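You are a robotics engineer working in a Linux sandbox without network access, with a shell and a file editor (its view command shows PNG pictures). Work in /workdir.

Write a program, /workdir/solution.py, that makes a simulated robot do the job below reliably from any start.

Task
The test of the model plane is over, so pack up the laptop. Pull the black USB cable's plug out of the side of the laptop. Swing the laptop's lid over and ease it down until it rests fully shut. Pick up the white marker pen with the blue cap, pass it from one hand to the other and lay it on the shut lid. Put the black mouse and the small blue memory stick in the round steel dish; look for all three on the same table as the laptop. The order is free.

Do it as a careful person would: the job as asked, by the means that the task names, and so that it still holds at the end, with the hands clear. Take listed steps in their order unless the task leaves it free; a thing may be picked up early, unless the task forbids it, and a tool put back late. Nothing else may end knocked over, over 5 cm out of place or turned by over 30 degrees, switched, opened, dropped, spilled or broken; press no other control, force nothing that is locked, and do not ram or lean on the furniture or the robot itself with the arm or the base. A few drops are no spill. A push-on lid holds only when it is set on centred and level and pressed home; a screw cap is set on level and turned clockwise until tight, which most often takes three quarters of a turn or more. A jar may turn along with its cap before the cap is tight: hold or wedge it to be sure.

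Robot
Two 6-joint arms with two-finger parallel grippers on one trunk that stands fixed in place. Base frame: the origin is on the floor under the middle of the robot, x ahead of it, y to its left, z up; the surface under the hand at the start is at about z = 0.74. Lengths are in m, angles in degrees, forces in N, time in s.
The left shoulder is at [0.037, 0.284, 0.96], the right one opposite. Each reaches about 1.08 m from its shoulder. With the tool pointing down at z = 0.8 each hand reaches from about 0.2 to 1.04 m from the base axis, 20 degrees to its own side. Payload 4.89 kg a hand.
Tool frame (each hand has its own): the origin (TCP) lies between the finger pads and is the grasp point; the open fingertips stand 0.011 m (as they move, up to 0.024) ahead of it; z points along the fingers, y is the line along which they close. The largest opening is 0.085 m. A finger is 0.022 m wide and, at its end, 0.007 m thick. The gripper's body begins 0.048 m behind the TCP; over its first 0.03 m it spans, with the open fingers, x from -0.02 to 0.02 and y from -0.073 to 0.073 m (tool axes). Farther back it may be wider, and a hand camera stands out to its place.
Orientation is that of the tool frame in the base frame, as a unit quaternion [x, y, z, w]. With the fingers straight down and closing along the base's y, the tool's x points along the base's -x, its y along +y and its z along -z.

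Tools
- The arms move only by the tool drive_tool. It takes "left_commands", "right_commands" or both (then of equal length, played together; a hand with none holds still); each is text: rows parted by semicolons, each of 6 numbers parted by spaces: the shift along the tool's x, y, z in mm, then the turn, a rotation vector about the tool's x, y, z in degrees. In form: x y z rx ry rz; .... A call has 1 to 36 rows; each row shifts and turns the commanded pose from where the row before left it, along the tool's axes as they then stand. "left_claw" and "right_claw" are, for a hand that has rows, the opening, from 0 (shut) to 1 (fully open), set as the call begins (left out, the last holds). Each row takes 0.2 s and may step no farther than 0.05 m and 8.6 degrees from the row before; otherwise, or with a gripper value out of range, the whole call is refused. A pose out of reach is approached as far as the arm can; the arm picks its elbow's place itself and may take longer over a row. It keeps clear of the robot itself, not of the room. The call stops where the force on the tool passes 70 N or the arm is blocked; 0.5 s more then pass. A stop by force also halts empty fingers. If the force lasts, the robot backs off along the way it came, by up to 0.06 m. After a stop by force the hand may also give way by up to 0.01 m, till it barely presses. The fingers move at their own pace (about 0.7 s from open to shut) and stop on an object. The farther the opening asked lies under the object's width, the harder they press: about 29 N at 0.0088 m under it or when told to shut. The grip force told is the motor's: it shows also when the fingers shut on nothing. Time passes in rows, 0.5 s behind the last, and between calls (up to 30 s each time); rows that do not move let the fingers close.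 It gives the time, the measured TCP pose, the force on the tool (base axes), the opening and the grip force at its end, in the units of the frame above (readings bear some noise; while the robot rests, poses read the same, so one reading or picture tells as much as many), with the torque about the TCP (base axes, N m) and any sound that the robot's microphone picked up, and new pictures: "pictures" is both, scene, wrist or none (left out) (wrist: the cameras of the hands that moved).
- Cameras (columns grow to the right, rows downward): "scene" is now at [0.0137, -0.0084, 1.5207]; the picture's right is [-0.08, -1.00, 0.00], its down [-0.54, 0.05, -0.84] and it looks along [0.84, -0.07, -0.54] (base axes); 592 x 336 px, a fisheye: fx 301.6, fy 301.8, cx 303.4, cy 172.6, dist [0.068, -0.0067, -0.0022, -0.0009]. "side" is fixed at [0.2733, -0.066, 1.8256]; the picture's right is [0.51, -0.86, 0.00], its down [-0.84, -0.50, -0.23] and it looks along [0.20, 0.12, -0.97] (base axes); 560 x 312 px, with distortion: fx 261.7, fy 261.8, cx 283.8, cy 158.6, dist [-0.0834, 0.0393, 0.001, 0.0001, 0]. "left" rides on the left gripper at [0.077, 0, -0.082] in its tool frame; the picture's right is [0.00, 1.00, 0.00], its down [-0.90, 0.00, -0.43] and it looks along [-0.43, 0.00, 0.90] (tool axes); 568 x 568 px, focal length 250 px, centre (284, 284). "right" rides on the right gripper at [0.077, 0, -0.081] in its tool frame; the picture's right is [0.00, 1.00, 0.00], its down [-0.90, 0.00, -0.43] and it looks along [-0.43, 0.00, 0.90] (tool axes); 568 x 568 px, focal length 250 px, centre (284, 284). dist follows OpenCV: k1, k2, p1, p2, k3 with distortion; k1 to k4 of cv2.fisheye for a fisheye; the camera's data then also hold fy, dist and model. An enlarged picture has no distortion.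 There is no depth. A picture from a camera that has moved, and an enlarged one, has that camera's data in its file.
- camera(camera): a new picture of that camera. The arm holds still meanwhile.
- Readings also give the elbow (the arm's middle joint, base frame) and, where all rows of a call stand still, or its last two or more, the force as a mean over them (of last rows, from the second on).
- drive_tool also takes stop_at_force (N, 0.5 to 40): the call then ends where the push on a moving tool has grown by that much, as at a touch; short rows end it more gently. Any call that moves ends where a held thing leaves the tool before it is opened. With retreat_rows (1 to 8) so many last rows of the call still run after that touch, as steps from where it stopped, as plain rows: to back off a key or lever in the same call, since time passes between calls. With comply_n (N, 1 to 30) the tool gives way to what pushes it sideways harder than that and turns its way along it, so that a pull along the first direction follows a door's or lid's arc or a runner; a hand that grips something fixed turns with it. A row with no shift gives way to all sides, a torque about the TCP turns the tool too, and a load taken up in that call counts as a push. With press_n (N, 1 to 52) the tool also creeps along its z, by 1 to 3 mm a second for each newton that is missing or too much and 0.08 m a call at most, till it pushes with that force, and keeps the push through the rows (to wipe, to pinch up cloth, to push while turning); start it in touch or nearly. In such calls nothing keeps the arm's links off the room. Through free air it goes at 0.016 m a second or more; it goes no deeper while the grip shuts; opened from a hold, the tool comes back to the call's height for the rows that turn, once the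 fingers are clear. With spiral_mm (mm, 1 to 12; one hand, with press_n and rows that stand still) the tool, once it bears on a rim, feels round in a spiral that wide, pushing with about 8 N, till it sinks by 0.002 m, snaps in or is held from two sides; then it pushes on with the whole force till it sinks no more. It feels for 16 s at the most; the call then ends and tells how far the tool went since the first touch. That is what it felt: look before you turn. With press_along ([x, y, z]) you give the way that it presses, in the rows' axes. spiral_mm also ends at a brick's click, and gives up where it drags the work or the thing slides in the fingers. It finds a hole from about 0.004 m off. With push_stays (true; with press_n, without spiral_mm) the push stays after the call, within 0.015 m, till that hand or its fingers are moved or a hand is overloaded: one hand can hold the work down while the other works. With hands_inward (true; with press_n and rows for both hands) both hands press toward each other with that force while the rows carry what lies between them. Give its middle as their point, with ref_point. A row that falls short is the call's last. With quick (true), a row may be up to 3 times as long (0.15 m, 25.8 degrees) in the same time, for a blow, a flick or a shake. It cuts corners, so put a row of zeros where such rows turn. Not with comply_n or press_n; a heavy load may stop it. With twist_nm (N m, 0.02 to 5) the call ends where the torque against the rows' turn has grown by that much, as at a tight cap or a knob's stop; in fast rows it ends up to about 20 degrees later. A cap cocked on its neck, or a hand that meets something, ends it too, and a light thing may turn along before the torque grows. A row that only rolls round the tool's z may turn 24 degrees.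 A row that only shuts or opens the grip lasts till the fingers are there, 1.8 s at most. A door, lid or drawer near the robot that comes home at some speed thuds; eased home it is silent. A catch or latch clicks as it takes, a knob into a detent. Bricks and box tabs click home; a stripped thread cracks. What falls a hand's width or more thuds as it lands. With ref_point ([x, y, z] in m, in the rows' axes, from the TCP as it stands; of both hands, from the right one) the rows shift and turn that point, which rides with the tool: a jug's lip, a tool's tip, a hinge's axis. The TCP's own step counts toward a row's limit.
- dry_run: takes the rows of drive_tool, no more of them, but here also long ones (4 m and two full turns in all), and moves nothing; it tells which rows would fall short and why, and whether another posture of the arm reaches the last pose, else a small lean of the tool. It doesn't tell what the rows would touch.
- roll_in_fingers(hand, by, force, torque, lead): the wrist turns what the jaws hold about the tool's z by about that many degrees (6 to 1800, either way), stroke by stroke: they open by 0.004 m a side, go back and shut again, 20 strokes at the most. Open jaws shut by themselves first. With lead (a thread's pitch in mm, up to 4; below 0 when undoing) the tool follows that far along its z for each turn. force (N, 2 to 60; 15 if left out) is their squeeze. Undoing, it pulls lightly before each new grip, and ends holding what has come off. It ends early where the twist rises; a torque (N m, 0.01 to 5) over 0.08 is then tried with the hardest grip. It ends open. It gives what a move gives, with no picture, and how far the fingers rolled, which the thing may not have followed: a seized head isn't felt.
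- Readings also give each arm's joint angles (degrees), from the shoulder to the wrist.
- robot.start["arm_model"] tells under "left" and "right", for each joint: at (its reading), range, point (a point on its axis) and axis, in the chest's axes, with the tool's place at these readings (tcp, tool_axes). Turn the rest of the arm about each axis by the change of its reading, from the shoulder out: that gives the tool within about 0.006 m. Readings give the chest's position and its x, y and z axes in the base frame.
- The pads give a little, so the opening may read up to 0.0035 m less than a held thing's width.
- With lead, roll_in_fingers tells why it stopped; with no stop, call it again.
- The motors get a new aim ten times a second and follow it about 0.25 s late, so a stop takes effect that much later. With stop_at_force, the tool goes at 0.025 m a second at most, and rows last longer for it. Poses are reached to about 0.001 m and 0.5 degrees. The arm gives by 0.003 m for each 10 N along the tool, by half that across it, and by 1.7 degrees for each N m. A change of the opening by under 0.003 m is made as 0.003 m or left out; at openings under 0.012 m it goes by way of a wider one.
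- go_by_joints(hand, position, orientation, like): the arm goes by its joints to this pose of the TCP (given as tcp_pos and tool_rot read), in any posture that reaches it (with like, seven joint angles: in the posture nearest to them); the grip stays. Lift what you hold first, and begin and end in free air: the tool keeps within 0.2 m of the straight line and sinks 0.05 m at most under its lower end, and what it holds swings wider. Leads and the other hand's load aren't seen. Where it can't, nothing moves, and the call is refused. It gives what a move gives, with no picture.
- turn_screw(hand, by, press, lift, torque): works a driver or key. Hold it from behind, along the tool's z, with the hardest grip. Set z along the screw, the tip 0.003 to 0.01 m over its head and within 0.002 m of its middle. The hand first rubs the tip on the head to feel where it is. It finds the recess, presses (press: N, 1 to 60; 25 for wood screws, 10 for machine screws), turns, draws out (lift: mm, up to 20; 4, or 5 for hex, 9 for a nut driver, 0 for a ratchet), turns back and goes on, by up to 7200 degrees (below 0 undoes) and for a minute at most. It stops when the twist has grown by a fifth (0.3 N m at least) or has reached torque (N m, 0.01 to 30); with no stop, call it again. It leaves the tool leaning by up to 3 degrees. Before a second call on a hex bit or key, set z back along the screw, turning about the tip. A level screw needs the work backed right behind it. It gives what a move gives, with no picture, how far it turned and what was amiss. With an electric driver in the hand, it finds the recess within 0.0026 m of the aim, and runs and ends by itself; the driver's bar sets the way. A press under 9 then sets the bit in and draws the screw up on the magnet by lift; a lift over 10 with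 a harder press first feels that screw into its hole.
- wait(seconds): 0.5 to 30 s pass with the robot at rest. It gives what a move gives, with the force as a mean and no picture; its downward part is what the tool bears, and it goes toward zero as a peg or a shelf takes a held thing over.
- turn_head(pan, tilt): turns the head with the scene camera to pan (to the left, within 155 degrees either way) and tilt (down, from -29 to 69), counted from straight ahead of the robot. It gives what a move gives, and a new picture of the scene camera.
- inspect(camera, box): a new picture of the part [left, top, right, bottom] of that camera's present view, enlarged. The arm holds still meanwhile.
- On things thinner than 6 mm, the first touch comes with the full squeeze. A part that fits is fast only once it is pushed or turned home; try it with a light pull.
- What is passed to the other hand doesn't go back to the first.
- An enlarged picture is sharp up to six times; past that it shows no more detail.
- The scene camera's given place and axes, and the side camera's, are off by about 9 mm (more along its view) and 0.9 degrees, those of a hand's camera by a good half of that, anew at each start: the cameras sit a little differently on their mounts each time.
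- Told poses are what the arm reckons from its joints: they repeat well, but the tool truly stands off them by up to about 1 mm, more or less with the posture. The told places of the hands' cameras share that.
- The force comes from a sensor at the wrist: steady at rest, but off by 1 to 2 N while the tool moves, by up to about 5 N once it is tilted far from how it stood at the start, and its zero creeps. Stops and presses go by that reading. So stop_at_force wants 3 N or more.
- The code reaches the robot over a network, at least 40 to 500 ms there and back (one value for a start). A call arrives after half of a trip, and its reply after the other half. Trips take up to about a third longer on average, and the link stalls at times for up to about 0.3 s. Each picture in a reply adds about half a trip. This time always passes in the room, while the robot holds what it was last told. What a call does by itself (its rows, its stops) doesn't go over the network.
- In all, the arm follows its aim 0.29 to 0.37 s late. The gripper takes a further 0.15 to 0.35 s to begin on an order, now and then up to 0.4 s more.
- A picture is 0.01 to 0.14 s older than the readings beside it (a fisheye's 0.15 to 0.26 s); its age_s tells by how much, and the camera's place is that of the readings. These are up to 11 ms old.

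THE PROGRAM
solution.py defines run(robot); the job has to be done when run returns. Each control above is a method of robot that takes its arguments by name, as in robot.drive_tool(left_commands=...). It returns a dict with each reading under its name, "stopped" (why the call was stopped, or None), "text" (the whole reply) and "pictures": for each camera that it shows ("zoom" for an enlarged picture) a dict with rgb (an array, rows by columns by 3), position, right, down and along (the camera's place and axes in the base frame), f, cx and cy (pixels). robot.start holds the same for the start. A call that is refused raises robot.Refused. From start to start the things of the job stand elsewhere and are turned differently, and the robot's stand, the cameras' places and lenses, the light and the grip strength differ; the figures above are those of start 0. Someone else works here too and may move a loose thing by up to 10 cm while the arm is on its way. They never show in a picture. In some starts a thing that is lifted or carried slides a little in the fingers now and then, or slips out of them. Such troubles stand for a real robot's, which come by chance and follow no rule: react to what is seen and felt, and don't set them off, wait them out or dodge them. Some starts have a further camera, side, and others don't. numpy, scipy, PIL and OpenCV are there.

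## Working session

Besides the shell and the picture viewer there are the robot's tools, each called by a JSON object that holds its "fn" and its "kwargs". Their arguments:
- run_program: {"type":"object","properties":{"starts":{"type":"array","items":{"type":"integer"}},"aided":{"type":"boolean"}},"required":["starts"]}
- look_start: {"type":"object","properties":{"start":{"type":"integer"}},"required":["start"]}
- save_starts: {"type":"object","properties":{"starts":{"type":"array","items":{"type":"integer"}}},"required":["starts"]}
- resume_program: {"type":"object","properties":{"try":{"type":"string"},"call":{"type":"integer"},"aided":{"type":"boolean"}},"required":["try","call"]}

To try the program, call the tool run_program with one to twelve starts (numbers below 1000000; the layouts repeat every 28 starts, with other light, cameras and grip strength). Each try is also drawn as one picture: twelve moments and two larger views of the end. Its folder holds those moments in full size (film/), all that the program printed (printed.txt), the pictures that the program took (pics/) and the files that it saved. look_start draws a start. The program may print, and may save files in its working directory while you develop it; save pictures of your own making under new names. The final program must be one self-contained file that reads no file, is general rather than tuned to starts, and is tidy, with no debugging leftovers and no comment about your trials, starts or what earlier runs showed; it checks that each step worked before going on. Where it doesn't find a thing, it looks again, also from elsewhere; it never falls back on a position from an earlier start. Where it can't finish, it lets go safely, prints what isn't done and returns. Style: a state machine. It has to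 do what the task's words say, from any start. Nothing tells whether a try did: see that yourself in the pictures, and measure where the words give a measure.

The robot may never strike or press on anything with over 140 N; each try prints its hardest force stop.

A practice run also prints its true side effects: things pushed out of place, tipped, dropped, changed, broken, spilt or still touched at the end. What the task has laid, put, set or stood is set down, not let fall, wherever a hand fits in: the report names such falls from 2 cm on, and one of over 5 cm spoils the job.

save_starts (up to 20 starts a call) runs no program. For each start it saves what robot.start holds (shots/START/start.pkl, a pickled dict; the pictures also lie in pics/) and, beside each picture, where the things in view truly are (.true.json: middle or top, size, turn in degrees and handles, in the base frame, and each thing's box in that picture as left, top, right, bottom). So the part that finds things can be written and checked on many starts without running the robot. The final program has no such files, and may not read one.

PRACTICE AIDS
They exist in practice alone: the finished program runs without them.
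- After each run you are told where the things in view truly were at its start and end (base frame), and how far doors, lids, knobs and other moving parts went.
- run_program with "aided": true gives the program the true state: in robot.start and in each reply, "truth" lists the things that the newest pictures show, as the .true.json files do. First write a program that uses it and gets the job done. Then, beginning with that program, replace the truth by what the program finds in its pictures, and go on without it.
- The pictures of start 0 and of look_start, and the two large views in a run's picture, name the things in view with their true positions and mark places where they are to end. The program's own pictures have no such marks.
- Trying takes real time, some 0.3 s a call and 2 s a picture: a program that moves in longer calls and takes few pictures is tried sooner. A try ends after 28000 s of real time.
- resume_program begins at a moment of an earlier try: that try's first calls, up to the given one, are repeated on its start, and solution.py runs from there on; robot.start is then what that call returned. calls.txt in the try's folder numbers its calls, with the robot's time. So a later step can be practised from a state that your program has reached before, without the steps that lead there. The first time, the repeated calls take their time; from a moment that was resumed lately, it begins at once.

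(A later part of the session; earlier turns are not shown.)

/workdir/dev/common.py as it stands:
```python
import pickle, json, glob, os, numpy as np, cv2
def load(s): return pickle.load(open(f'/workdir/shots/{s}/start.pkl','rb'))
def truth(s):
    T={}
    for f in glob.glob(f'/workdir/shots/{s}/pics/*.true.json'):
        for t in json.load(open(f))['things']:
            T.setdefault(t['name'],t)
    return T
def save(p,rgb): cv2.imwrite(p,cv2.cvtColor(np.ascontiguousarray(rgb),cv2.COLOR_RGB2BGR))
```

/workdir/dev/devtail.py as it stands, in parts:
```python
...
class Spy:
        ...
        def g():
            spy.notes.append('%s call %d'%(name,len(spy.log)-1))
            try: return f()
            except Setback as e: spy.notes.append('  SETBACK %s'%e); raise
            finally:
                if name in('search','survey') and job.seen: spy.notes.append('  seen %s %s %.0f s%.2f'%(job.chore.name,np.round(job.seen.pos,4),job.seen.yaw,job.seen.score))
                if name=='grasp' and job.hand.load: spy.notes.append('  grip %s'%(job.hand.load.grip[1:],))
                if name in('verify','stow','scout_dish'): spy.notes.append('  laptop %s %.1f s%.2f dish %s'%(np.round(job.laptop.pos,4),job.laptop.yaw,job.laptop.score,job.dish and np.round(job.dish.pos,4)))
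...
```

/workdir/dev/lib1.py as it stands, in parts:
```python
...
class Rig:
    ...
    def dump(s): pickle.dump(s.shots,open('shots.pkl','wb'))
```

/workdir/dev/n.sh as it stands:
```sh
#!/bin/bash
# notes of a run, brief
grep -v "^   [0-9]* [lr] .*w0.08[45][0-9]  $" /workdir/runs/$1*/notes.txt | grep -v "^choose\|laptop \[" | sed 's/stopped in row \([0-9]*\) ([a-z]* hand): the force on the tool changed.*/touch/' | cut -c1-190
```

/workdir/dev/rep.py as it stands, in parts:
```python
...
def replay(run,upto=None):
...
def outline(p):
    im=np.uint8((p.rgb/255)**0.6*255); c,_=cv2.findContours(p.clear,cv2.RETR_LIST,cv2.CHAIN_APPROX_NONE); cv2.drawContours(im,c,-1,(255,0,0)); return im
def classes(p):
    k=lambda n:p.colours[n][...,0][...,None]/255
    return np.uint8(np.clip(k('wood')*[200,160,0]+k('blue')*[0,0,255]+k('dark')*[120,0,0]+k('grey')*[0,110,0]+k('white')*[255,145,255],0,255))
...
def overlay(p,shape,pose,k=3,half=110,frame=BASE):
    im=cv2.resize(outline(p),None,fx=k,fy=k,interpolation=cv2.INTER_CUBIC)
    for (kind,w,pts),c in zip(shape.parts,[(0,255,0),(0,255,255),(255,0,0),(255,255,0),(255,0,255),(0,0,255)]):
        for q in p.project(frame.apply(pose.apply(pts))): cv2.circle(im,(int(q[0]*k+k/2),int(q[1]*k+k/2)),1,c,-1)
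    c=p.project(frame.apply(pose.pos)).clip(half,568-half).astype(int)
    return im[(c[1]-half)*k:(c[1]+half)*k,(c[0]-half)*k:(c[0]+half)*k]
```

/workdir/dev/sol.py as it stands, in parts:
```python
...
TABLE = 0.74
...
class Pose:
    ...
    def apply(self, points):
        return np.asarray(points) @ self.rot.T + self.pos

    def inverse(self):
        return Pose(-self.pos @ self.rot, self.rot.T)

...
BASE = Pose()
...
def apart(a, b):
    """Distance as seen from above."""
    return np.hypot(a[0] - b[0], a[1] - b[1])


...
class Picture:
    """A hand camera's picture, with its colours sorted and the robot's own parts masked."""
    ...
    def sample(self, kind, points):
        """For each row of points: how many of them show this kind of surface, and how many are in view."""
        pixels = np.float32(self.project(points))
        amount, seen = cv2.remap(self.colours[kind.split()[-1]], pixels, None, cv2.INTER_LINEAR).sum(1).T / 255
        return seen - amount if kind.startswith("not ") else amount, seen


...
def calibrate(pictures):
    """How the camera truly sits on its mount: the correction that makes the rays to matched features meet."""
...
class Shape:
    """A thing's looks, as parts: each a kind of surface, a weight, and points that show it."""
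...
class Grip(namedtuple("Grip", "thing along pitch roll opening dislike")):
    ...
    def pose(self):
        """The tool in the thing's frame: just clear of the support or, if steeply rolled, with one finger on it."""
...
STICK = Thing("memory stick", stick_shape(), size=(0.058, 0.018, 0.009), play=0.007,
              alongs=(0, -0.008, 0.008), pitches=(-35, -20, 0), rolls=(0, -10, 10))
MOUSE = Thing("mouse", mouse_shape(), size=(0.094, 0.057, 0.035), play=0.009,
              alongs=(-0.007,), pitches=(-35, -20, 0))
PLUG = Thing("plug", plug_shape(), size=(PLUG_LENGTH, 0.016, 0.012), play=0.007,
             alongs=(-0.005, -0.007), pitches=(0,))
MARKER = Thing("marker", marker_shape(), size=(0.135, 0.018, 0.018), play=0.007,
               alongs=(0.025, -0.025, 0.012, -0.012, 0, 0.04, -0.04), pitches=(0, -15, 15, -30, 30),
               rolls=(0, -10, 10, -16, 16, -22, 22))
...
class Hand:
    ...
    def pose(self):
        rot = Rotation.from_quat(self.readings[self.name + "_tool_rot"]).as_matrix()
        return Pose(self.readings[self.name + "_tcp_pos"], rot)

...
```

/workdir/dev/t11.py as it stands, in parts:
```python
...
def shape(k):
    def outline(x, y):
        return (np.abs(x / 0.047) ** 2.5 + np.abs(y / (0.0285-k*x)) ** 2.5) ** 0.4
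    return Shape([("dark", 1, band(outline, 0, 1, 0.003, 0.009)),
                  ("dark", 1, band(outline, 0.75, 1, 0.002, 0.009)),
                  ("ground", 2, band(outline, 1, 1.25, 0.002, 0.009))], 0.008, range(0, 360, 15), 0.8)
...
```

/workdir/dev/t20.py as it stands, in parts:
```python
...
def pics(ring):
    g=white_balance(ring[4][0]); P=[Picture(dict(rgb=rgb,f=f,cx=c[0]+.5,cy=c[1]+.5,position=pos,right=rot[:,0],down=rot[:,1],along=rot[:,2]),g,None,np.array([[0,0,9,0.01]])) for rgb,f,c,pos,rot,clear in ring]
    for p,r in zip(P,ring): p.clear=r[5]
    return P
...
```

```bash
cd /workdir/dev && ./n.sh 012_start177 | sed -n '/seen marker/,$p' | head -90; echo ------; ./n.sh 012_start174 | sed -n '/seen marker/,$p' | head -40
```

```text
  seen marker [0.5355 0.3047 0.74  ] 178 s0.90
survey call 149
  seen marker [0.5343 0.3081 0.74  ] 177 s0.92
grasp call 167
   168 l t327 p[0.5002, 0.3089, 0.8281] F[-2.1, -0.4, 0.1] w0.0320  
   170 l t332 p[0.5047, 0.3076, 0.7806] F[-1.7, -0.2, 0.5] w0.0320 G touch
  SETBACK the fingers did not get hold of the marker
recover call 170
   171 l t333 p[0.5047, 0.3076, 0.7807] F[-1.6, 0.1, -0.1] w0.0408  
   172 l t335 p[0.5167, 0.3076, 0.8297] F[-1.6, 0.2, 0.8] w0.0408  
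   173 l t336 p[0.5166, 0.307, 0.9598] F[-0.9, 0.5, -0.4] w0.0408  
search call 174
  seen marker [0.4766 0.295  0.74  ] 180 s0.92
survey call 176
  seen marker [0.4787 0.295  0.74  ] 179 s0.91
grasp call 194
   195 l t377 p[0.4385, 0.2845, 0.8263] F[-0.8, 0.9, 1.1] w0.0280  
  SETBACK the marker no longer lies where it was
recover call 196
   197 l t378 p[0.4385, 0.2848, 0.8262] F[-1.1, 0.8, 0.8] w0.0368  
   198 l t380 p[0.4384, 0.2777, 0.875] F[-1.5, 1.5, 0.5] w0.0368  
   199 l t382 p[0.4384, 0.2778, 0.9592] F[-1.1, 1.3, 0.2] w0.0368  
search call 200
  seen marker [0.4783 0.2956 0.74  ] 179 s0.89
survey call 202
  seen marker [0.4789 0.2953 0.74  ] 179 s0.91
grasp call 220
   221 l t422 p[0.4389, 0.2859, 0.8256] F[-0.6, 1.2, 1.2] w0.0276  
  SETBACK the marker no longer lies where it was
recover call 222
   223 l t424 p[0.4389, 0.286, 0.8255] F[-0.8, 1.0, 0.6] w0.0364  
   224 l t425 p[0.4388, 0.2784, 0.8757] F[-1.0, 1.9, 0.8] w0.0364  
   225 l t427 p[0.4393, 0.2784, 0.9602] F[-0.4, 1.4, 0.6] w0.0364  
search call 226
  seen marker [0.4783 0.2953 0.74  ] 179 s0.90
survey call 228
  seen marker [0.479 0.295 0.74 ] 179 s0.91
grasp call 246
   247 l t466 p[0.4384, 0.2855, 0.8259] F[-1.1, 1.3, 1.1] w0.0280  
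  SETBACK the marker no longer lies where it was
recover call 248
   249 l t467 p[0.4384, 0.2855, 0.8259] F[-0.7, 1.4, 1.1] w0.0368  
   250 l t469 p[0.4388, 0.2786, 0.8752] F[-0.9, 1.1, 0.9] w0.0368  
   251 l t470 p[0.4381, 0.2783, 0.96] F[-1.4, 1.3, 0.7] w0.0368  
search call 252
  seen marker [0.4779 0.2953 0.74  ] 179 s0.89
survey call 254
  seen marker [0.4787 0.2953 0.74  ] 179 s0.91
grasp call 272
   273 l t511 p[0.4385, 0.2856, 0.8255] F[-1.5, 1.0, 1.3] w0.0280  
  SETBACK the marker no longer lies where it was
recover call 274
   275 l t512 p[0.4386, 0.2859, 0.8254] F[-1.1, 1.5, 1.2] w0.0372  
   276 l t514 p[0.4385, 0.2787, 0.8756] F[-1.2, 1.1, 0.6] w0.0372  
   277 l t516 p[0.4379, 0.2789, 0.9605] F[-0.5, 1.3, 0.3] w0.0372  
search call 278
  seen marker [0.4783 0.2953 0.74  ] 179 s0.89
survey call 280
  seen marker [0.4786 0.2953 0.74  ] 179 s0.91
grasp call 298
   299 l t555 p[0.4383, 0.2854, 0.8258] F[-0.4, 0.8, 0.8] w0.0284  
  SETBACK the marker no longer lies where it was
recover call 300
   301 l t557 p[0.4385, 0.2855, 0.8257] F[-1.0, 0.9, 0.9] w0.0372  
   302 l t559 p[0.4386, 0.2784, 0.8757] F[-0.8, 1.8, 0.6] w0.0372  
   303 l t560 p[0.438, 0.2787, 0.9601] F[-1.1, 1.0, 0.6] w0.0372  
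search call 304
  seen marker [0.4782 0.2959 0.74  ] 179 s0.89
survey call 306
  seen marker [0.4787 0.2953 0.74  ] 179 s0.91
grasp call 324
   325 l t598 p[0.4379, 0.2857, 0.826] F[-1.0, 1.4, 0.7] w0.0284  
  SETBACK the marker no longer lies where it was
recover call 326
   327 l t600 p[0.4379, 0.2858, 0.8259] F[-0.7, 0.7, 0.8] w0.0372  
   328 l t602 p[0.4387, 0.2789, 0.8753] F[-1.3, 1.1, -0.1] w0.0372  
   329 l t603 p[0.4375, 0.2782, 0.9594] F[-0.9, 1.7, -0.1] w0.0372  
review call 330
------
  seen marker [0.4687 0.2928 0.74  ] 181 s0.88
survey call 150
  seen marker [0.4679 0.2868 0.74  ] 181 s0.92
grasp call 168
   169 l t351 p[0.504, 0.2948, 0.8302] F[-1.4, 0.4, -0.4] w0.0324  
   171 l t356 p[0.5061, 0.2939, 0.7756] F[-1.0, 0.3, -0.3] w0.0324 G touch
  SETBACK the fingers did not get hold of the marker
recover call 171
   172 l t357 p[0.5069, 0.2941, 0.7755] F[-1.3, 1.1, -0.6] w0.0412  
   173 l t359 p[0.5001, 0.2983, 0.8245] F[-1.4, 0.6, -0.5] w0.0412  
   174 l t361 p[0.4995, 0.2987, 0.9602] F[-1.7, 0.6, -0.9] w0.0412  
search call 175
  seen marker [0.4678 0.2865 0.74  ] 181 s0.89
survey call 177
  seen marker [0.468  0.2868 0.74  ] 181 s0.92
grasp call 195
   196 l t408 p[0.4915, 0.3032, 0.9664] F[-1.0, 0.4, -0.3] w0.0276  
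   197 l t410 p[0.4931, 0.3025, 0.827] F[-0.8, 0.6, 0.1] w0.0276  
   199 l t416 p[0.492, 0.2959, 0.7693] F[-0.6, 0.5, -0.4] w0.0276 G 
   200 l t417 p[0.4919, 0.2959, 0.7693] F[-0.6, 0.3, -0.3] w0.0168  
  grip (np.float64(-0.025), 0, 22, 0.0278, 0.22)
lift call 200
   201 l t420 p[0.4743, 0.3256, 0.7811] F[-0.7, 0.3, -0.7] w0.0168  
   202 l t428 p[0.5019, 0.2124, 0.9344] F[-0.8, 0.8, -0.8] w0.0168  
   203 l t434 p[0.5277, 0.107, 0.9336] F[-0.9, 0.8, -0.8] w0.0168  
hand_over call 203
   204 l t440 p[0.4774, 0.1129, 0.8212] F[-1.7, 1.1, -0.4] w0.0168  
   207 r t448 p[0.5271, 0.0642, 0.8392] F[1.0, 0.2, 1.8] w0.0400  
   208 r t451 p[0.5268, 0.0847, 0.8185] F[1.3, 0.1, 2.4] w0.0400 G 
   209 r t452 p[0.5275, 0.085, 0.8181] F[1.2, -0.6, 2.2] w0.0176  
   210 l t454 p[0.4776, 0.1128, 0.8212] F[-1.6, 0.8, -0.5] w0.0256  
   211 l t456 p[0.4778, 0.1481, 0.8562] F[-1.6, 1.1, -0.4] w0.0256  
   212 l t457 p[0.4772, 0.1486, 0.96] F[-1.4, 1.3, -0.5] w0.0256  
lay call 213
   214 r t462 p[0.5263, 0.0989, 0.8134] F[0.7, -0.6, 0.1] w0.0176  
   215 r t466 p[0.5265, 0.0992, 0.7886] F[0.2, 0.3, 1.6] w0.0176 G touch
   216 r t467 p[0.5265, 0.0992, 0.7886] F[0.2, 0.2, 0.8] w0.0264  
   217 r t469 p[0.5266, 0.0992, 0.8383] F[0.2, -0.1, 0.0] w0.0264  
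verify call 217
   218 r t470 p[0.5266, 0.0998, 0.9603] F[0.0, -0.3, 0.1] w0.0264  
```

View /workdir/runs/012_start177/film.png

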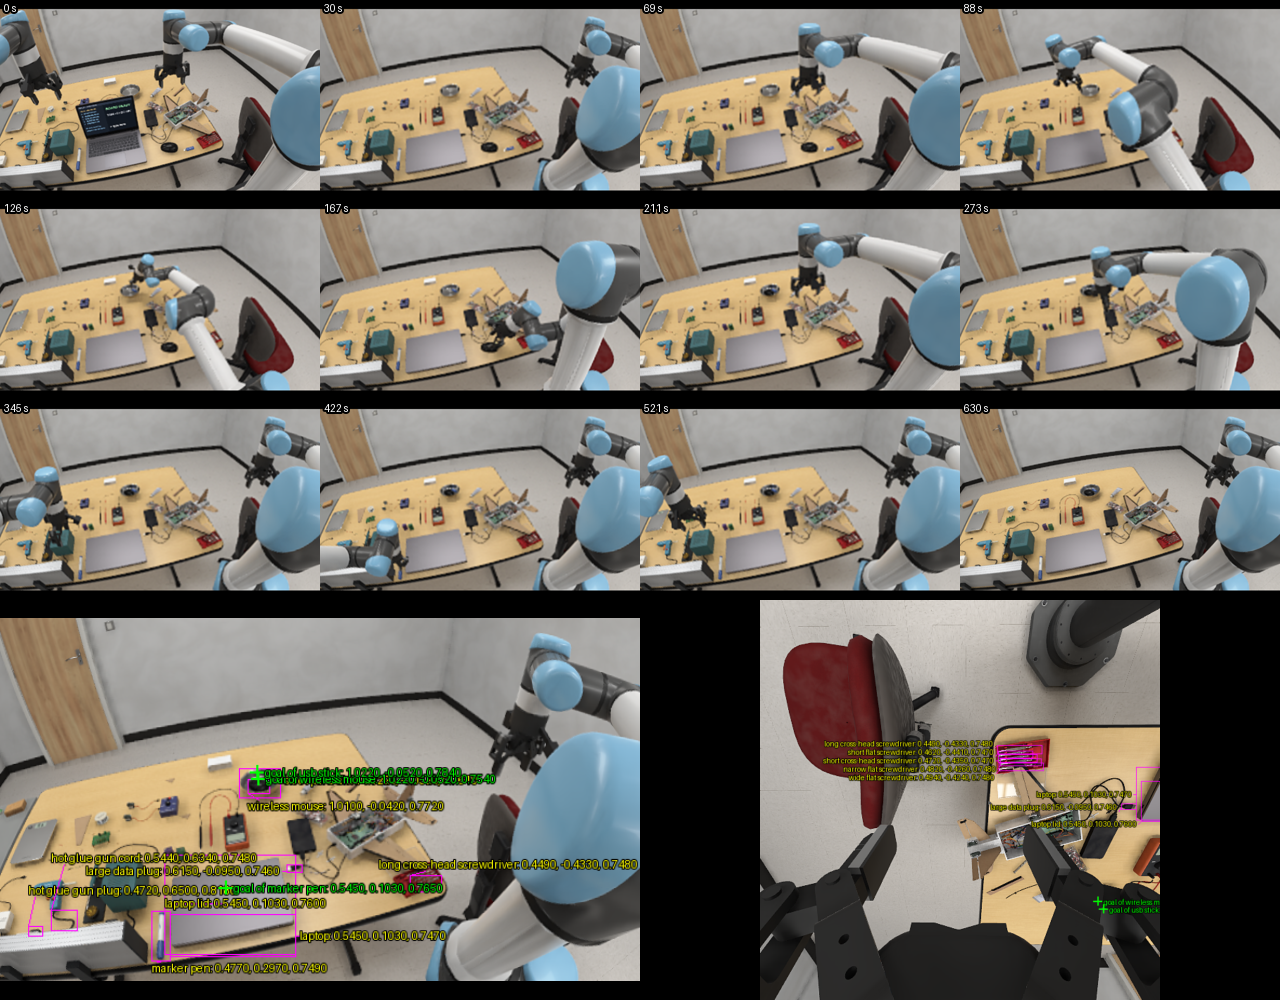

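```bash
cd /workdir/dev && cat rep.py; cat t21.py; ls /workdir/runs/012_start177/ /workdir/runs/012_start177/pics | head -20; sed -n '165,200p' /workdir/runs/012_start177/calls.txt | cut -c1-200
```

```text
from common import *
import sys,time
if os.environ.get('OWN'):
    import types
    sol=types.ModuleType('sol'); sys.modules['sol']=sol
    exec(open(glob.glob(f'/workdir/runs/{sys.argv[1]}*/solution.py')[0]).read(),sol.__dict__)
from sol import *
def getlog(run):
    L=pickle.load(open(glob.glob(f'/workdir/runs/{run}*/log.pkl')[0],'rb'))
    for n,k,r in L[1:]:
        for p in r['pictures'].values(): p['rgb']=cv2.imdecode(p['rgb'],1)
    return L
class Done(BaseException): pass
class Fake:
    class Refused(Exception): pass
    def __init__(s,L,upto=None): s.L=L; s.i=0; s.start=L[0][2]; s.upto=upto or len(L)-1
    def __getattr__(s,name):
        def call(**k):
            if s.i>=s.upto: raise Done
            s.i+=1; n,_,r=s.L[s.i]
            assert n==name,(s.i,n,name)
            return r
        return call
def replay(run,upto=None):
    f=Fake(getlog(run),upto); job=Job(f); pics={}
    look=Hand.look
    def spy(h): p=look(h); pics[f.i]=p; return p
    Hand.look=spy
    try: job.run()
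    except Done: pass
    finally: Hand.look=look
    return job,pics
def outline(p):
    im=np.uint8((p.rgb/255)**0.6*255); c,_=cv2.findContours(p.clear,cv2.RETR_LIST,cv2.CHAIN_APPROX_NONE); cv2.drawContours(im,c,-1,(255,0,0)); return im
def classes(p):
    k=lambda n:p.colours[n][...,0][...,None]/255
    return np.uint8(np.clip(k('wood')*[200,160,0]+k('blue')*[0,0,255]+k('dark')*[120,0,0]+k('grey')*[0,110,0]+k('white')*[255,145,255],0,255))
def show(H): return cv2.applyColorMap(np.uint8(np.clip((H-0.74)/0.16,0,1)*255),cv2.COLORMAP_TURBO)[...,::-1]
def overlay(p,shape,pose,k=3,half=110,frame=BASE):
    im=cv2.resize(outline(p),None,fx=k,fy=k,interpolation=cv2.INTER_CUBIC)
    for (kind,w,pts),c in zip(shape.parts,[(0,255,0),(0,255,255),(255,0,0),(255,255,0),(255,0,255),(0,0,255)]):
        for q in p.project(frame.apply(pose.apply(pts))): cv2.circle(im,(int(q[0]*k+k/2),int(q[1]*k+k/2)),1,c,-1)
    c=p.project(frame.apply(pose.pos)).clip(half,568-half).astype(int)
    return im[(c[1]-half)*k:(c[1]+half)*k,(c[0]-half)*k:(c[0]+half)*k]
from rep import *
of=Shape.find; got=[]
def find(s,*a,**k):
    r=of(s,*a,**k)
    if s is MARKER.shape and len(a)>5: got.append((a[0][0],a[5],s.find_all(*a,**k)))
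    return r
Shape.find=find
replay(sys.argv[1],int(sys.argv[2]))
ims=[]
for p,frame,S in got:
    print([(s.pos.round(4),round(s.yaw),round(s.score,2)) for s in S])
    ims+=[outline(p),cv2.resize(overlay(p,MARKER.shape,S[0],3,130,frame),(568,568),interpolation=cv2.INTER_AREA)]
save('v/a.png',np.hstack(ims))
/workdir/runs/012_start177/:
calls.txt
film
film.png
log.pkl
notes.txt
pics
printed.txt
solution.py

/workdir/runs/012_start177/pics:
000_left.json
000_left.png
000_right.json
000_right.png
000_scene.json
000_scene.png
000_side.json
000_side.png
005_left.json
165 308.4 s camera
166 310.2 s drive_tool
167 310.3 s camera
168 326.8 s drive_tool
169 326.9 s camera
170 331.5 s drive_tool
171 332.8 s drive_tool
172 334.7 s drive_tool
173 336.2 s drive_tool
174 338.9 s drive_tool
175 341.4 s drive_tool
176 341.6 s camera
177 345.4 s drive_tool
178 345.6 s camera
179 347.4 s drive_tool
180 347.5 s camera
181 349.6 s drive_tool
182 349.7 s camera
183 351.5 s drive_tool
184 351.6 s camera
185 353.6 s drive_tool
186 353.8 s camera
187 355.8 s drive_tool
188 355.9 s camera
189 358.1 s drive_tool
190 358.3 s camera
191 360.3 s drive_tool
192 360.4 s camera
193 362.3 s drive_tool
194 362.4 s camera
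195 376.9 s drive_tool
196 377.1 s camera
197 378.5 s drive_tool
198 380.3 s drive_tool
199 381.6 s drive_tool
200 384.3 s drive_tool
```

```bash
cd /workdir/dev && cat > t23.py <<'E'
from rep import *
orf=Shape.refine; got=[]
def refine(s,pics,place,frame=BASE):
    r=orf(s,pics,place,frame)
    if sys._getframe(1).f_code.co_name=='grasp':
        job=sys._getframe(1).f_locals['self']; grip=sys._getframe(1).f_locals['grip']
        got.append((s,pics[0],job.seen,r,grip))
    return r
Shape.refine=refine
replay(sys.argv[1],int(sys.argv[2]))
ims=[]
for s,p,seen,r,grip in got:
    print(grip.thing.name,grip[1:],seen.pos.round(4),round(seen.yaw,1),round(seen.score,2),'->',r.pos.round(4),round(r.yaw,1),round(r.score,2))
    for kind,w,pts in s.parts:
        a,n=p.sample(kind,seen.apply(pts)[None]); print('    ',kind,(a/np.maximum(n,1e-6)).round(2),(n/len(pts)).round(2))
    if s is MARKER.shape: ims.append(np.hstack([outline(p),cv2.resize(overlay(p,s,seen,2,200),(568,568),interpolation=cv2.INTER_AREA),classes(p)]))
save('v/a.png',np.vstack(ims))
E
python3 t23.py 012_start177 197
```

```text
GRASP: the fingers did not get hold of the marker
GRASP: the marker no longer lies where it was
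memory stick (np.float64(-0.0), -35, 0, 0.032, 0.0) [ 0.451  -0.2905  0.74  ] 90.0 0.94 -> [ 0.451 -0.294  0.74 ] 90.0 0.97
     blue [0.87] [1.]
     not blue [0.95] [1.]
     not wood [0.86] [1.]
mouse (np.float64(0.007), -35, 0, 0.075, 0.0) [ 0.4876 -0.1897  0.74  ] 68.1 0.93 -> [ 0.4876 -0.1917  0.74  ] 70.3 0.91
     dark [0.9] [1.]
     dark [0.95] [1.]
     ground [0.84] [1.]
plug (np.float64(-0.007), 0, 0, 0.03, 0.008) [ 0.6144 -0.0673  0.74  ] 90.4 0.96 -> [ 0.6147 -0.0658  0.74  ] 90.4 0.98
     dark [0.96] [1.]
     dark [1.] [1.]
     not dark [0.96] [1.]
marker (np.float64(-0.04), -30, 0, 0.032, 0.18) [0.5343 0.3081 0.74  ] 177.4 0.92 -> [0.538  0.3068 0.74  ] 177.2 0.64
     blue [0.92] [1.]
     blue [0.] [0.]
     white [0.92] [0.96]
     not blue [0.9] [0.8]
     not white [0.49] [1.]
marker (np.float64(-0.04), 0, 16, 0.0278, 0.22) [0.4787 0.295  0.74  ] 179.0 0.91 -> [0.4875 0.2934 0.74  ] 179.5 0.87
     blue [0.96] [1.]
     blue [0.] [1.]
     white [0.94] [1.]
     not blue [0.91] [0.97]
     not white [0.75] [0.74]
```

View /workdir/dev/v/a.png

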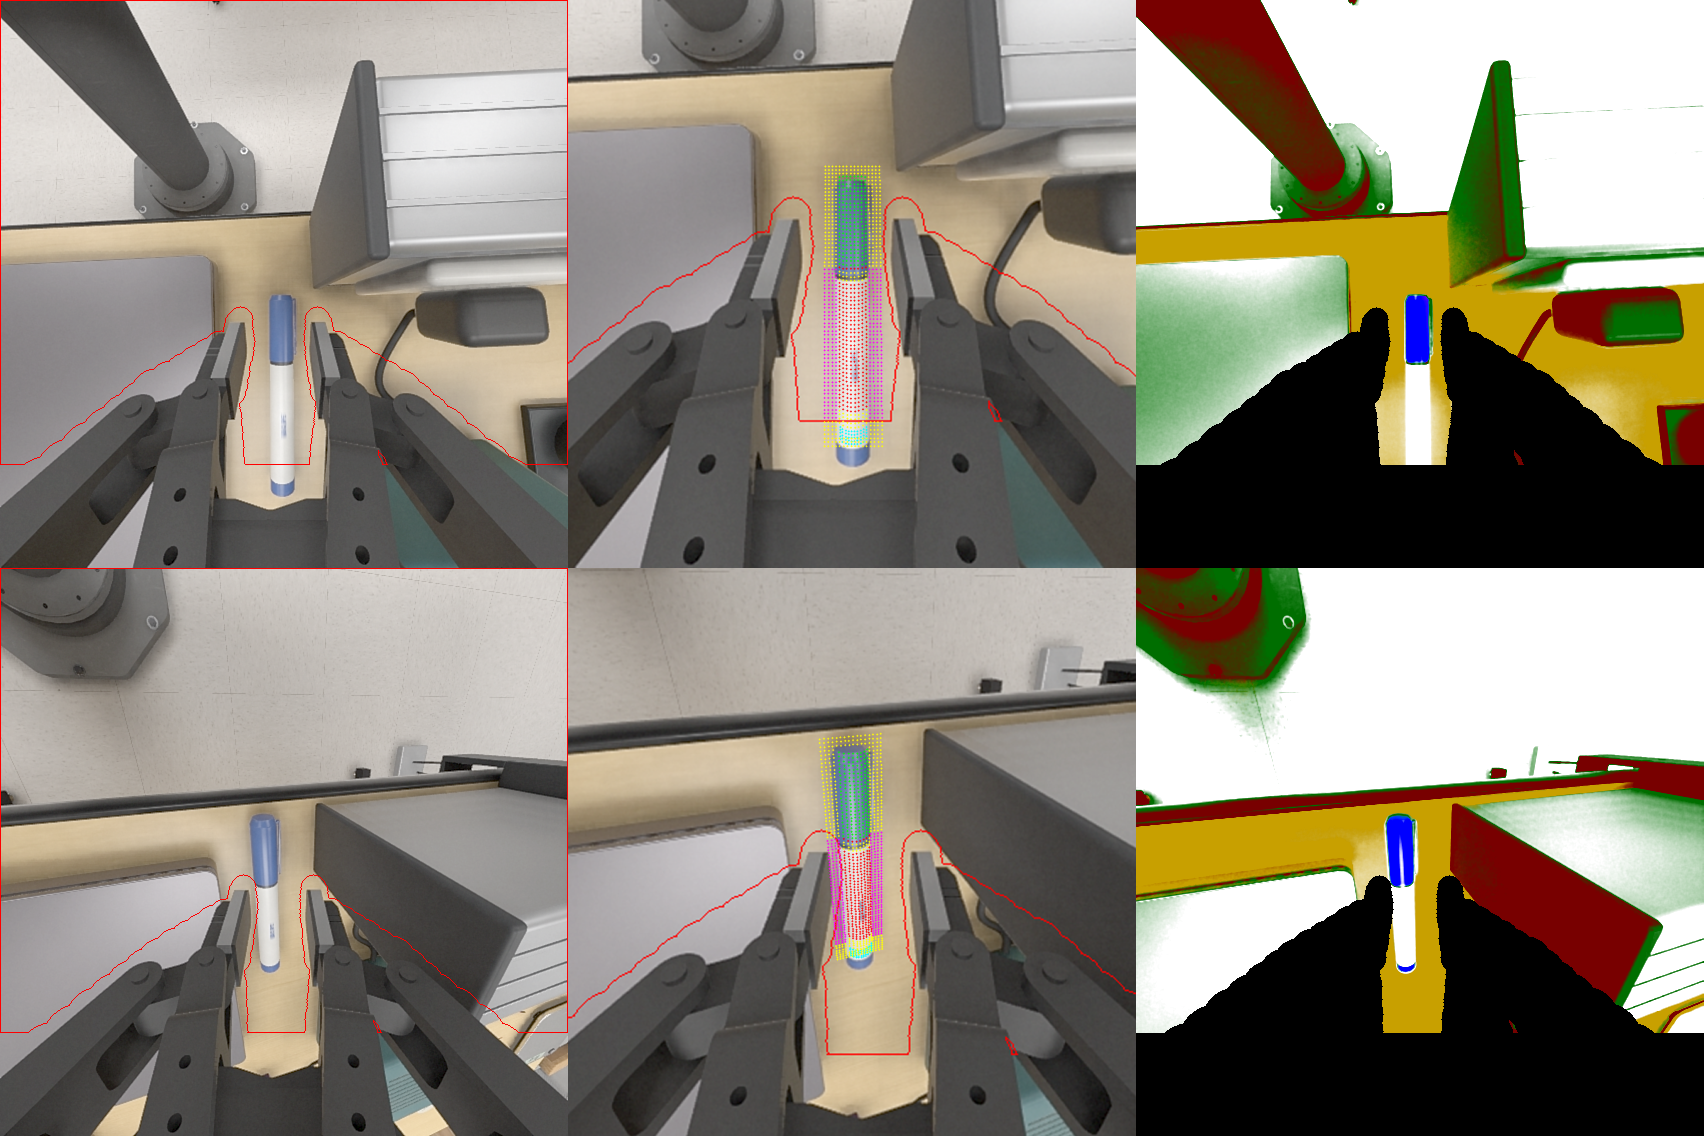

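```bash
cd /workdir/dev && mkdir -p /tmp/dump && cat > t24.py <<'E'
# dump all pictures (raw data + mask balls) and grasp looks of a run
from rep import *
import sol
raw=[]; oi=Picture.__init__
def init(s,data,gains,mount,way):
    oi(s,data,gains,mount,way); s.idx=len(raw); raw.append(dict(data=data,gains=gains,mount=mount,way=way,hand=sys._getframe(1).f_locals['self'].name))
Picture.__init__=init
rings=[]; osv=Hand.survey
def survey(h,t):
    P=osv(h,t); rings.append((h.name,[p.idx for p in P],np.array(t),h.mount)); return P
Hand.survey=survey
orf=Shape.refine; looks=[]
def refine(s,pics,place,*a):
    r=orf(s,pics,place,*a)
    if sys._getframe(1).f_code.co_name=='grasp':
        L=sys._getframe(1).f_locals; job=L['self']
        ring=[i for i,g in enumerate(rings) if apart(g[2],job.seen.pos)<0.13][-1]
        looks.append((L['thing'].name,pics[0].idx,ring,np.append(job.seen.pos,job.seen.yaw),job.seen.score,np.append(r.pos,r.yaw),r.score))
    return r
Shape.refine=refine
replay(sys.argv[1])
for r in raw: r['data']={**r['data'],'rgb':cv2.imencode('.png',r['data']['rgb'])[1]}
pickle.dump((raw,rings,looks),open('/tmp/dump/%s.pkl'%sys.argv[1],'wb'))
E
ls /workdir/runs | grep "^01[012]" | while read r; do [ -f /workdir/runs/$r/log.pkl ] && echo $r; done > /tmp/runs.txt; wc -l /tmp/runs.txt
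(grep 012_ /tmp/runs.txt; grep 011_ /tmp/runs.txt) | OMP_NUM_THREADS=1 OWN=1 timeout 570 xargs -P2 -I{} python3 t24.py {} > /tmp/t24.out 2>&1; ls /tmp/dump; tail -5 /tmp/t24.out
```

```text
21 /tmp/runs.txt
011_start144.pkl
011_start147.pkl
011_start151.pkl
011_start152.pkl
011_start153.pkl
011_start154.pkl
011_start158.pkl
012_start170.pkl
012_start173.pkl
012_start174.pkl
012_start177.pkl
012_start183.pkl
012_start184.pkl
LIFT: the marker slipped out of the left hand
The laptop is packed up.
The laptop is packed up.
GRASP: the fingers did not get hold of the memory stick
The laptop is packed up.
```

```bash
cd /workdir/dev && cat > t25.py <<'E'
from rep import *
TH={t.name:t for t in (STICK,MOUSE,PLUG,MARKER)}
raw,rings,looks=pickle.load(open('/tmp/dump/%s.pkl'%sys.argv[1],'rb'))
def pic(i,mount):
    r=raw[i]; return Picture({**r['data'],'rgb':cv2.imdecode(r['data']['rgb'],1)},r['gains'],mount,r['way'])
mounts={}
for h,idx,t,m in rings:
    if h in mounts: continue
    extra=idx[0]-1
    while raw[extra]['hand']!=h: extra-=1
    P=[pic(i,None) for i in idx+[extra]]
    mounts[h]=(m,calibrate(P))
    print(sys.argv[1],h,'old',(1000*m).round(1),'new',(1000*mounts[h][1]).round(1),'extra height %.2f'%(P[-1].pose.pos[2]-TABLE))
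for name,i,ring,seen,s0,now,s1 in looks:
    h=raw[i]['hand']; out=[]
    for m in mounts[h]:
        S=TH[name].shape.refine([pic(k,m) for k in rings[ring][1]],seen)
        N=TH[name].shape.refine([pic(i,m)],np.array([*S.pos[:2],seen[2],S.yaw]))
        d=S.inverse().apply(N.pos)*1000
        out.append('z %+.1f along %+.1f across %+.1f yaw %+.1f s %.2f/%.2f'%(1000*(S.pos[2]-seen[2]),d[0],d[1],N.yaw-S.yaw,N.score,S.score))
    print('   %-12s %s | %s'%(name,*out))
E
ls /tmp/dump | sed 's/.pkl//' | OMP_NUM_THREADS=1 timeout 570 xargs -P2 -I{} sh -c 'python3 t25.py {} > /tmp/dump_{}.txt 2>&1'; cat /tmp/dump_0*.txt
```

```text
011_start144 right old [-1.   5.4 -5.5  9.1 -1.7  1.4] new [-0.9  5.9 -6.8  9.4 -2.5  2.9] extra height 0.41
011_start144 left old [ 1.  -2.2  3.5 -5.4 -3.7 -3.8] new [ 1.3 -1.2 -1.  -6.8 -4.8 -2.6] extra height 0.40
   memory stick z -1.1 along +0.3 across -0.3 yaw +0.5 s 0.92/0.89 | z -0.7 along +0.9 across -0.6 yaw +0.0 s 0.93/0.89
   mouse        z +0.0 along +0.1 across -0.2 yaw +0.2 s 0.95/0.93 | z +0.4 along -0.5 across -0.2 yaw +0.7 s 0.95/0.93
   plug         z -1.5 along -1.1 across -0.0 yaw +0.0 s 0.97/0.93 | z -1.5 along -0.4 across -0.0 yaw +0.0 s 0.98/0.93
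   marker       z -3.0 along +2.5 across +0.0 yaw +0.0 s 0.91/0.92 | z -2.3 along -0.6 across +0.1 yaw +0.0 s 0.92/0.92
011_start147 right old [-2.2 -1.8  0.3  7.6 -1.3 -8.4] new [-1.9 -0.3 -5.2  7.5 -2.8 -6.9] extra height 0.40
011_start147 left old [ 3.6 -0.4 -1.6  2.6 -1.7 -5.3] new [ 3.8  1.  -4.5  3.1 -2.7 -4.1] extra height 0.40
   memory stick z -2.2 along +1.9 across -0.3 yaw +0.9 s 0.89/0.85 | z -1.9 along -0.3 across +0.6 yaw -0.9 s 0.92/0.86
   mouse        z -2.1 along +2.4 across +0.2 yaw +1.7 s 0.92/0.92 | z -0.9 along -0.7 across +0.3 yaw -0.5 s 0.95/0.93
   plug         z -3.0 along -1.9 across +0.4 yaw +1.0 s 0.96/0.90 | z -3.0 along -0.8 across +0.8 yaw +1.0 s 0.97/0.91
   marker       z -3.7 along +0.0 across -0.3 yaw +0.5 s 0.66/0.92 | z -3.0 along -0.9 across -0.3 yaw +0.7 s 0.66/0.92
011_start151 right old [ 0.7  1.  -6.   5.5  8.3  3.3] new [  0.6   2.2 -10.5   5.1   8.3   3.7] extra height 0.41
011_start151 left old [ 0.7  4.   1.5  6.2 -4.3  1.5] new [ 0.9  4.8 -1.7  5.7 -5.1  2.1] extra height 0.40
   memory stick z -0.7 along -2.5 across +0.0 yaw +0.5 s 0.93/0.91 | z -0.8 along -0.3 across -0.3 yaw +0.5 s 0.95/0.92
   mouse        z +0.4 along -1.8 across -0.2 yaw +1.5 s 0.94/0.94 | z +0.6 along +0.2 across -0.5 yaw +0.5 s 0.96/0.94
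   plug         z -0.7 along -1.9 across +0.1 yaw +0.0 s 0.97/0.95 | z -0.7 along -0.4 across +0.0 yaw +0.0 s 0.98/0.95
   marker       z -1.9 along +2.0 across -0.2 yaw +0.7 s 0.86/0.90 | z -1.1 along +1.0 across -0.1 yaw +0.5 s 0.87/0.91
011_start152 right old [ 0.6 -5.1  2.4  1.1  7.6 -8.5] new [ 1.  -3.8 -2.1  1.   6.1 -7. ] extra height 0.40
011_start152 left old [ 1.2  3.9 -6.8  2.5 -2.6  1.3] new [ 1.3  1.9 -1.2  1.6 -3.1  2. ] extra height 0.40
   memory stick z -2.2 along -2.2 across -1.0 yaw +0.9 s 0.89/0.83 | z -1.9 along +0.6 across +0.3 yaw +0.9 s 0.90/0.84
   memory stick z -1.1 along -1.1 across -1.1 yaw -4.6 s 0.89/0.84 | z -0.4 along +0.9 across -0.1 yaw +1.4 s 0.91/0.85
   mouse        z -2.8 along -2.1 across -0.9 yaw -1.0 s 0.92/0.92 | z -1.3 along +0.6 across -0.8 yaw +2.0 s 0.95/0.93
   plug         z -3.0 along -2.6 across +0.1 yaw +0.0 s 0.96/0.90 | z -3.0 along -1.1 across +0.0 yaw +0.0 s 0.97/0.91
   marker       z -2.3 along -3.5 across +0.1 yaw +0.2 s 0.88/0.92 | z -3.0 along -0.3 across +0.3 yaw +0.2 s 0.90/0.92
011_start153 right old [-2.8  0.9 -4.9 -0.2  1.6 -0.8] new [-2.8 -0.8  0.6 -0.7  2.3 -2.1] extra height 0.40
011_start153 left old [ 1.3  4.4  5.   5.5 -1.1  7.1] new [ 1.8  5.4  3.6  6.5 -4.2 12. ] extra height 0.40
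   memory stick z -0.4 along +3.1 across +0.3 yaw -0.5 s 0.96/0.93 | z -0.4 along +0.6 across +0.6 yaw +0.5 s 0.95/0.92
   mouse        z +2.8 along -3.7 across -1.5 yaw -1.2 s 0.90/0.93 | z +1.1 along -0.6 across -0.5 yaw +0.5 s 0.95/0.94
   plug         z -1.5 along +1.1 across -0.0 yaw +1.0 s 0.97/0.95 | z -1.5 along -0.7 across -0.0 yaw +0.0 s 0.98/0.95
   marker       z -2.3 along +0.6 across -0.3 yaw +0.2 s 0.90/0.94 | z -1.1 along -0.6 across -0.0 yaw +0.5 s 0.91/0.94
   marker       z -1.5 along +0.3 across -0.0 yaw +0.2 s 0.91/0.94 | z -0.8 along -0.9 across -0.0 yaw +0.5 s 0.91/0.94
   marker       z -0.8 along +0.2 across -0.7 yaw -0.7 s 0.80/0.92 | z +0.4 along +0.0 across +0.0 yaw +0.7 s 0.79/0.92
011_start154 right old [ 2.   0.3  2.3 -8.7  0.3  1.5] new [ 2.1 -0.7  4.5 -9.2 -0.2  1.9] extra height 0.40
011_start154 left old [ 2.   3.6 -3.7  0.5 -8.1  2.1] new [ 1.9  2.2 -0.3  0.  -8.   2. ] extra height 0.40
   memory stick z -1.1 along -1.3 across +0.9 yaw +0.5 s 0.94/0.89 | z -1.9 along +0.3 across +0.6 yaw +1.4 s 0.93/0.88
   mouse        z +0.9 along +1.7 across -0.1 yaw +1.0 s 0.95/0.94 | z +0.2 along +0.6 across -0.0 yaw +1.2 s 0.95/0.94
   plug         z -0.7 along +0.0 across +0.0 yaw +0.0 s 0.97/0.93 | z -0.7 along -1.1 across -0.0 yaw +1.0 s 0.97/0.93
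   marker       z -2.6 along -1.2 across -0.0 yaw +0.2 s 0.88/0.90 | z -3.0 along -0.6 across -0.0 yaw +0.0 s 0.89/0.90
011_start158 right old [-5.7  1.6 -4.1 -2.8 -5.4  5.5] new [-5.9 -0.2  2.4 -2.1 -3.4  2.3] extra height 0.40
011_start158 left old [ 1.   1.9 -6.4  1.  -2.6  0.1] new [ 1.1  1.  -2.4  1.3 -1.8 -2.5] extra height 0.40
   memory stick z -1.1 along -3.7 across -0.1 yaw +1.4 s 0.94/0.90 | z -2.2 along -0.3 across -0.3 yaw +0.5 s 0.91/0.88
   memory stick z -0.4 along -2.8 across +0.2 yaw +2.3 s 0.93/0.90 | z -1.5 along -0.3 across +0.3 yaw +2.3 s 0.91/0.88
   mouse        z +0.9 along -3.0 across +0.7 yaw -0.2 s 0.93/0.94 | z -0.8 along +0.1 across -0.2 yaw +0.5 s 0.95/0.93
   plug         z -1.5 along +0.7 across +0.4 yaw +0.0 s 0.97/0.93 | z -2.3 along -1.5 across +0.4 yaw +1.0 s 0.97/0.93
   marker       z -1.5 along +0.2 across -1.0 yaw +0.2 s 0.93/0.92 | z -1.9 along +0.6 across -0.7 yaw +0.2 s 0.93/0.92
012_start170 right old [ 2.3  0.5 13.   7.1 -5.6  5.9] new [ 2.3  3.   5.1  6.9 -4.9  4.8] extra height 0.40
012_start170 left old [ -2.5   4.2  -1.5  -7.1  -4.5 -11.6] new [ -2.4   2.8   2.8  -7.4  -4.4 -11.6] extra height 0.40
   memory stick z -2.6 along +3.1 across +0.0 yaw +3.2 s 0.89/0.88 | z -1.9 along -0.6 across -0.0 yaw +0.9 s 0.92/0.90
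   mouse        z -3.2 along -2.4 across -0.7 yaw +2.9 s 0.90/0.91 | z -0.7 along -0.0 across -0.6 yaw +1.5 s 0.96/0.93
   plug         z -2.2 along -3.7 across -0.0 yaw +0.0 s 0.95/0.91 | z -2.3 along -1.5 across -0.0 yaw +0.0 s 0.97/0.92
   marker       z -1.1 along -5.0 across -0.3 yaw +0.2 s 0.86/0.90 | z -1.9 along -1.6 across -0.3 yaw +0.5 s 0.88/0.90
012_start173 right old [-1.6 -0.7 -3.8  9.7  1.6 -7.8] new [ -1.5   1.7 -11.5  10.    1.7  -9.3] extra height 0.41
012_start173 left old [ 0.4  4.2 -0.8 15.   2.8  1.2] new [ 0.5  3.8  0.5 15.2  2.2  2. ] extra height 0.40
   memory stick z -1.9 along -4.1 across -0.3 yaw +0.5 s 0.92/0.90 | z -1.1 along +0.0 across +0.0 yaw +0.0 s 0.95/0.92
   mouse        z -1.5 along -3.4 across -0.3 yaw +1.5 s 0.92/0.93 | z +0.2 along +0.6 across -0.3 yaw -0.5 s 0.95/0.94
   plug         z -1.5 along -3.0 across -0.5 yaw +0.0 s 0.97/0.95 | z -1.5 along +0.0 across -0.4 yaw +0.0 s 0.99/0.96
   marker       z -3.0 along +17.4 across +13.2 yaw +1.9 s 0.90/0.93 | z -3.4 along +18.4 across +13.2 yaw +1.9 s 0.90/0.93
   marker       z -2.6 along -0.3 across +0.3 yaw +0.0 s 0.94/0.93 | z -2.6 along +0.0 across +0.3 yaw +0.2 s 0.94/0.93
012_start174 right old [-1.9 -3.3 -3.3 -2.7 -1.7  4.6] new [-1.9 -2.4 -6.5 -2.8 -2.2  6.1] extra height 0.40
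012_start174 left old [ -3.   -0.3 -20.8  -9.5   4.1  -5. ] new [ -3.1  -2.2 -14.7  -9.5   4.1  -4. ] extra height 0.41
   memory stick z -1.5 along -1.2 across -0.0 yaw -1.4 s 0.91/0.87 | z -1.1 along +0.0 across +0.0 yaw -0.5 s 0.92/0.88
   mouse        z -1.5 along -0.0 across -0.6 yaw -0.0 s 0.94/0.92 | z -0.6 along +1.1 across -0.6 yaw +0.5 s 0.95/0.93
   plug         z -1.5 along -1.9 across -0.0 yaw +1.0 s 0.96/0.91 | z -1.5 along -0.7 across -0.0 yaw +1.0 s 0.97/0.91
   marker       z -1.5 along -1.0 across -1.2 yaw -0.2 s 0.86/0.92 | z -2.3 along +0.9 across -0.0 yaw +0.5 s 0.88/0.92
   marker       z -1.5 along +1.9 across -0.7 yaw +0.2 s 0.92/0.92 | z -3.0 along -0.3 across -0.6 yaw -0.0 s 0.92/0.92
012_start177 right old [ 0.2  8.7 -4.7  6.8 -2.1 -3.7] new [ 0.2  6.9  0.4  6.5 -2.2 -3.4] extra height 0.40
012_start177 left old [ 3.5  1.3 -7.6 -0.4 -2.5  6.8] new [ 3.5 -1.8  2.8 -0.1 -3.5  8.5] extra height 0.40
   memory stick z -0.4 along -3.4 across +0.0 yaw +0.0 s 0.97/0.94 | z -0.8 along -0.3 across +0.0 yaw +0.0 s 0.96/0.93
   mouse        z +3.4 along -1.9 across -0.7 yaw +2.2 s 0.91/0.93 | z +1.5 along +0.0 across +0.0 yaw -1.2 s 0.94/0.94
   plug         z -0.7 along +1.5 across -0.4 yaw -0.0 s 0.98/0.96 | z -1.5 along -0.8 across -0.4 yaw +0.0 s 0.98/0.96
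   marker       z -0.4 along -3.8 across +1.1 yaw -0.2 s 0.64/0.92 | z -2.3 along -1.0 across +0.3 yaw +0.5 s 0.65/0.93
   marker       z +0.0 along -8.8 across +1.4 yaw +0.5 s 0.87/0.91 | z -1.5 along +0.9 across +0.3 yaw +0.0 s 0.92/0.92
   marker       z -0.4 along -9.1 across +0.5 yaw -0.2 s 0.87/0.91 | z -1.5 along +0.6 across +0.3 yaw -0.2 s 0.92/0.92
   marker       z +0.0 along -8.5 across +1.4 yaw +0.5 s 0.87/0.91 | z -1.5 along +0.6 across +0.3 yaw +0.0 s 0.92/0.92
   marker       z -0.4 along -8.8 across +1.7 yaw +0.2 s 0.87/0.91 | z -1.5 along +0.9 across +0.3 yaw +0.0 s 0.92/0.92
   marker       z -0.4 along -8.8 across +2.0 yaw +0.2 s 0.87/0.91 | z -1.5 along +1.2 across +0.6 yaw +0.0 s 0.92/0.92
   marker       z -0.4 along -9.1 across +1.7 yaw +0.5 s 0.87/0.91 | z -1.5 along +0.6 across +0.6 yaw +0.0 s 0.92/0.92
012_start183 right old [ 0.2 -0.3 -3.9 -3.4 -1.7 -5.7] new [ 0.3  0.2 -5.9 -3.7 -2.6 -3.8] extra height 0.41
012_start183 left old [-3.   7.9 -1.8  6.2 -3.7  1.9] new [-2.9  6.   4.3  6.9 -4.7  4.2] extra height 0.40
   memory stick z -1.1 along +1.2 across +0.3 yaw -0.5 s 0.92/0.90 | z -1.1 along -0.3 across +0.6 yaw -0.0 s 0.93/0.90
   mouse        z -0.2 along +0.9 across -0.2 yaw +1.0 s 0.95/0.94 | z -0.4 along +0.0 across +0.0 yaw +0.5 s 0.96/0.94
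   plug         z -2.3 along -1.5 across -0.0 yaw +0.0 s 0.97/0.94 | z -2.3 along -0.7 across -0.0 yaw +0.0 s 0.97/0.94
   marker       z -1.5 along -5.3 across -0.6 yaw +0.2 s 0.88/0.91 | z -3.0 along +0.3 across +0.0 yaw +0.0 s 0.89/0.91
012_start184 right old [-0.3  0.3  3.8 -3.1  0.1 -6. ] new [-0.2  1.3  0.8 -2.9 -0.2 -5.9] extra height 0.40
012_start184 left old [-3.5  4.1  5.3 -0.3 -0.7 -1.4] new [-3.7  5.   2.3 -0.6  0.2 -2.8] extra height 0.40
   memory stick z -2.3 along -1.9 across -0.6 yaw -0.5 s 0.90/0.87 | z -1.9 along +0.6 across -0.3 yaw +0.0 s 0.92/0.87
   mouse        z -1.3 along -0.9 across -0.4 yaw +0.5 s 0.94/0.93 | z -0.4 along +0.7 across -0.3 yaw +1.5 s 0.96/0.93
   plug         z -2.3 along -1.1 across +0.0 yaw +0.0 s 0.97/0.91 | z -2.3 along +0.0 across +0.0 yaw +1.0 s 0.97/0.92
   marker       z -2.6 along +1.6 across +0.1 yaw +0.0 s 0.90/0.91 | z -2.6 along -0.0 across +0.3 yaw +0.2 s 0.91/0.91
```

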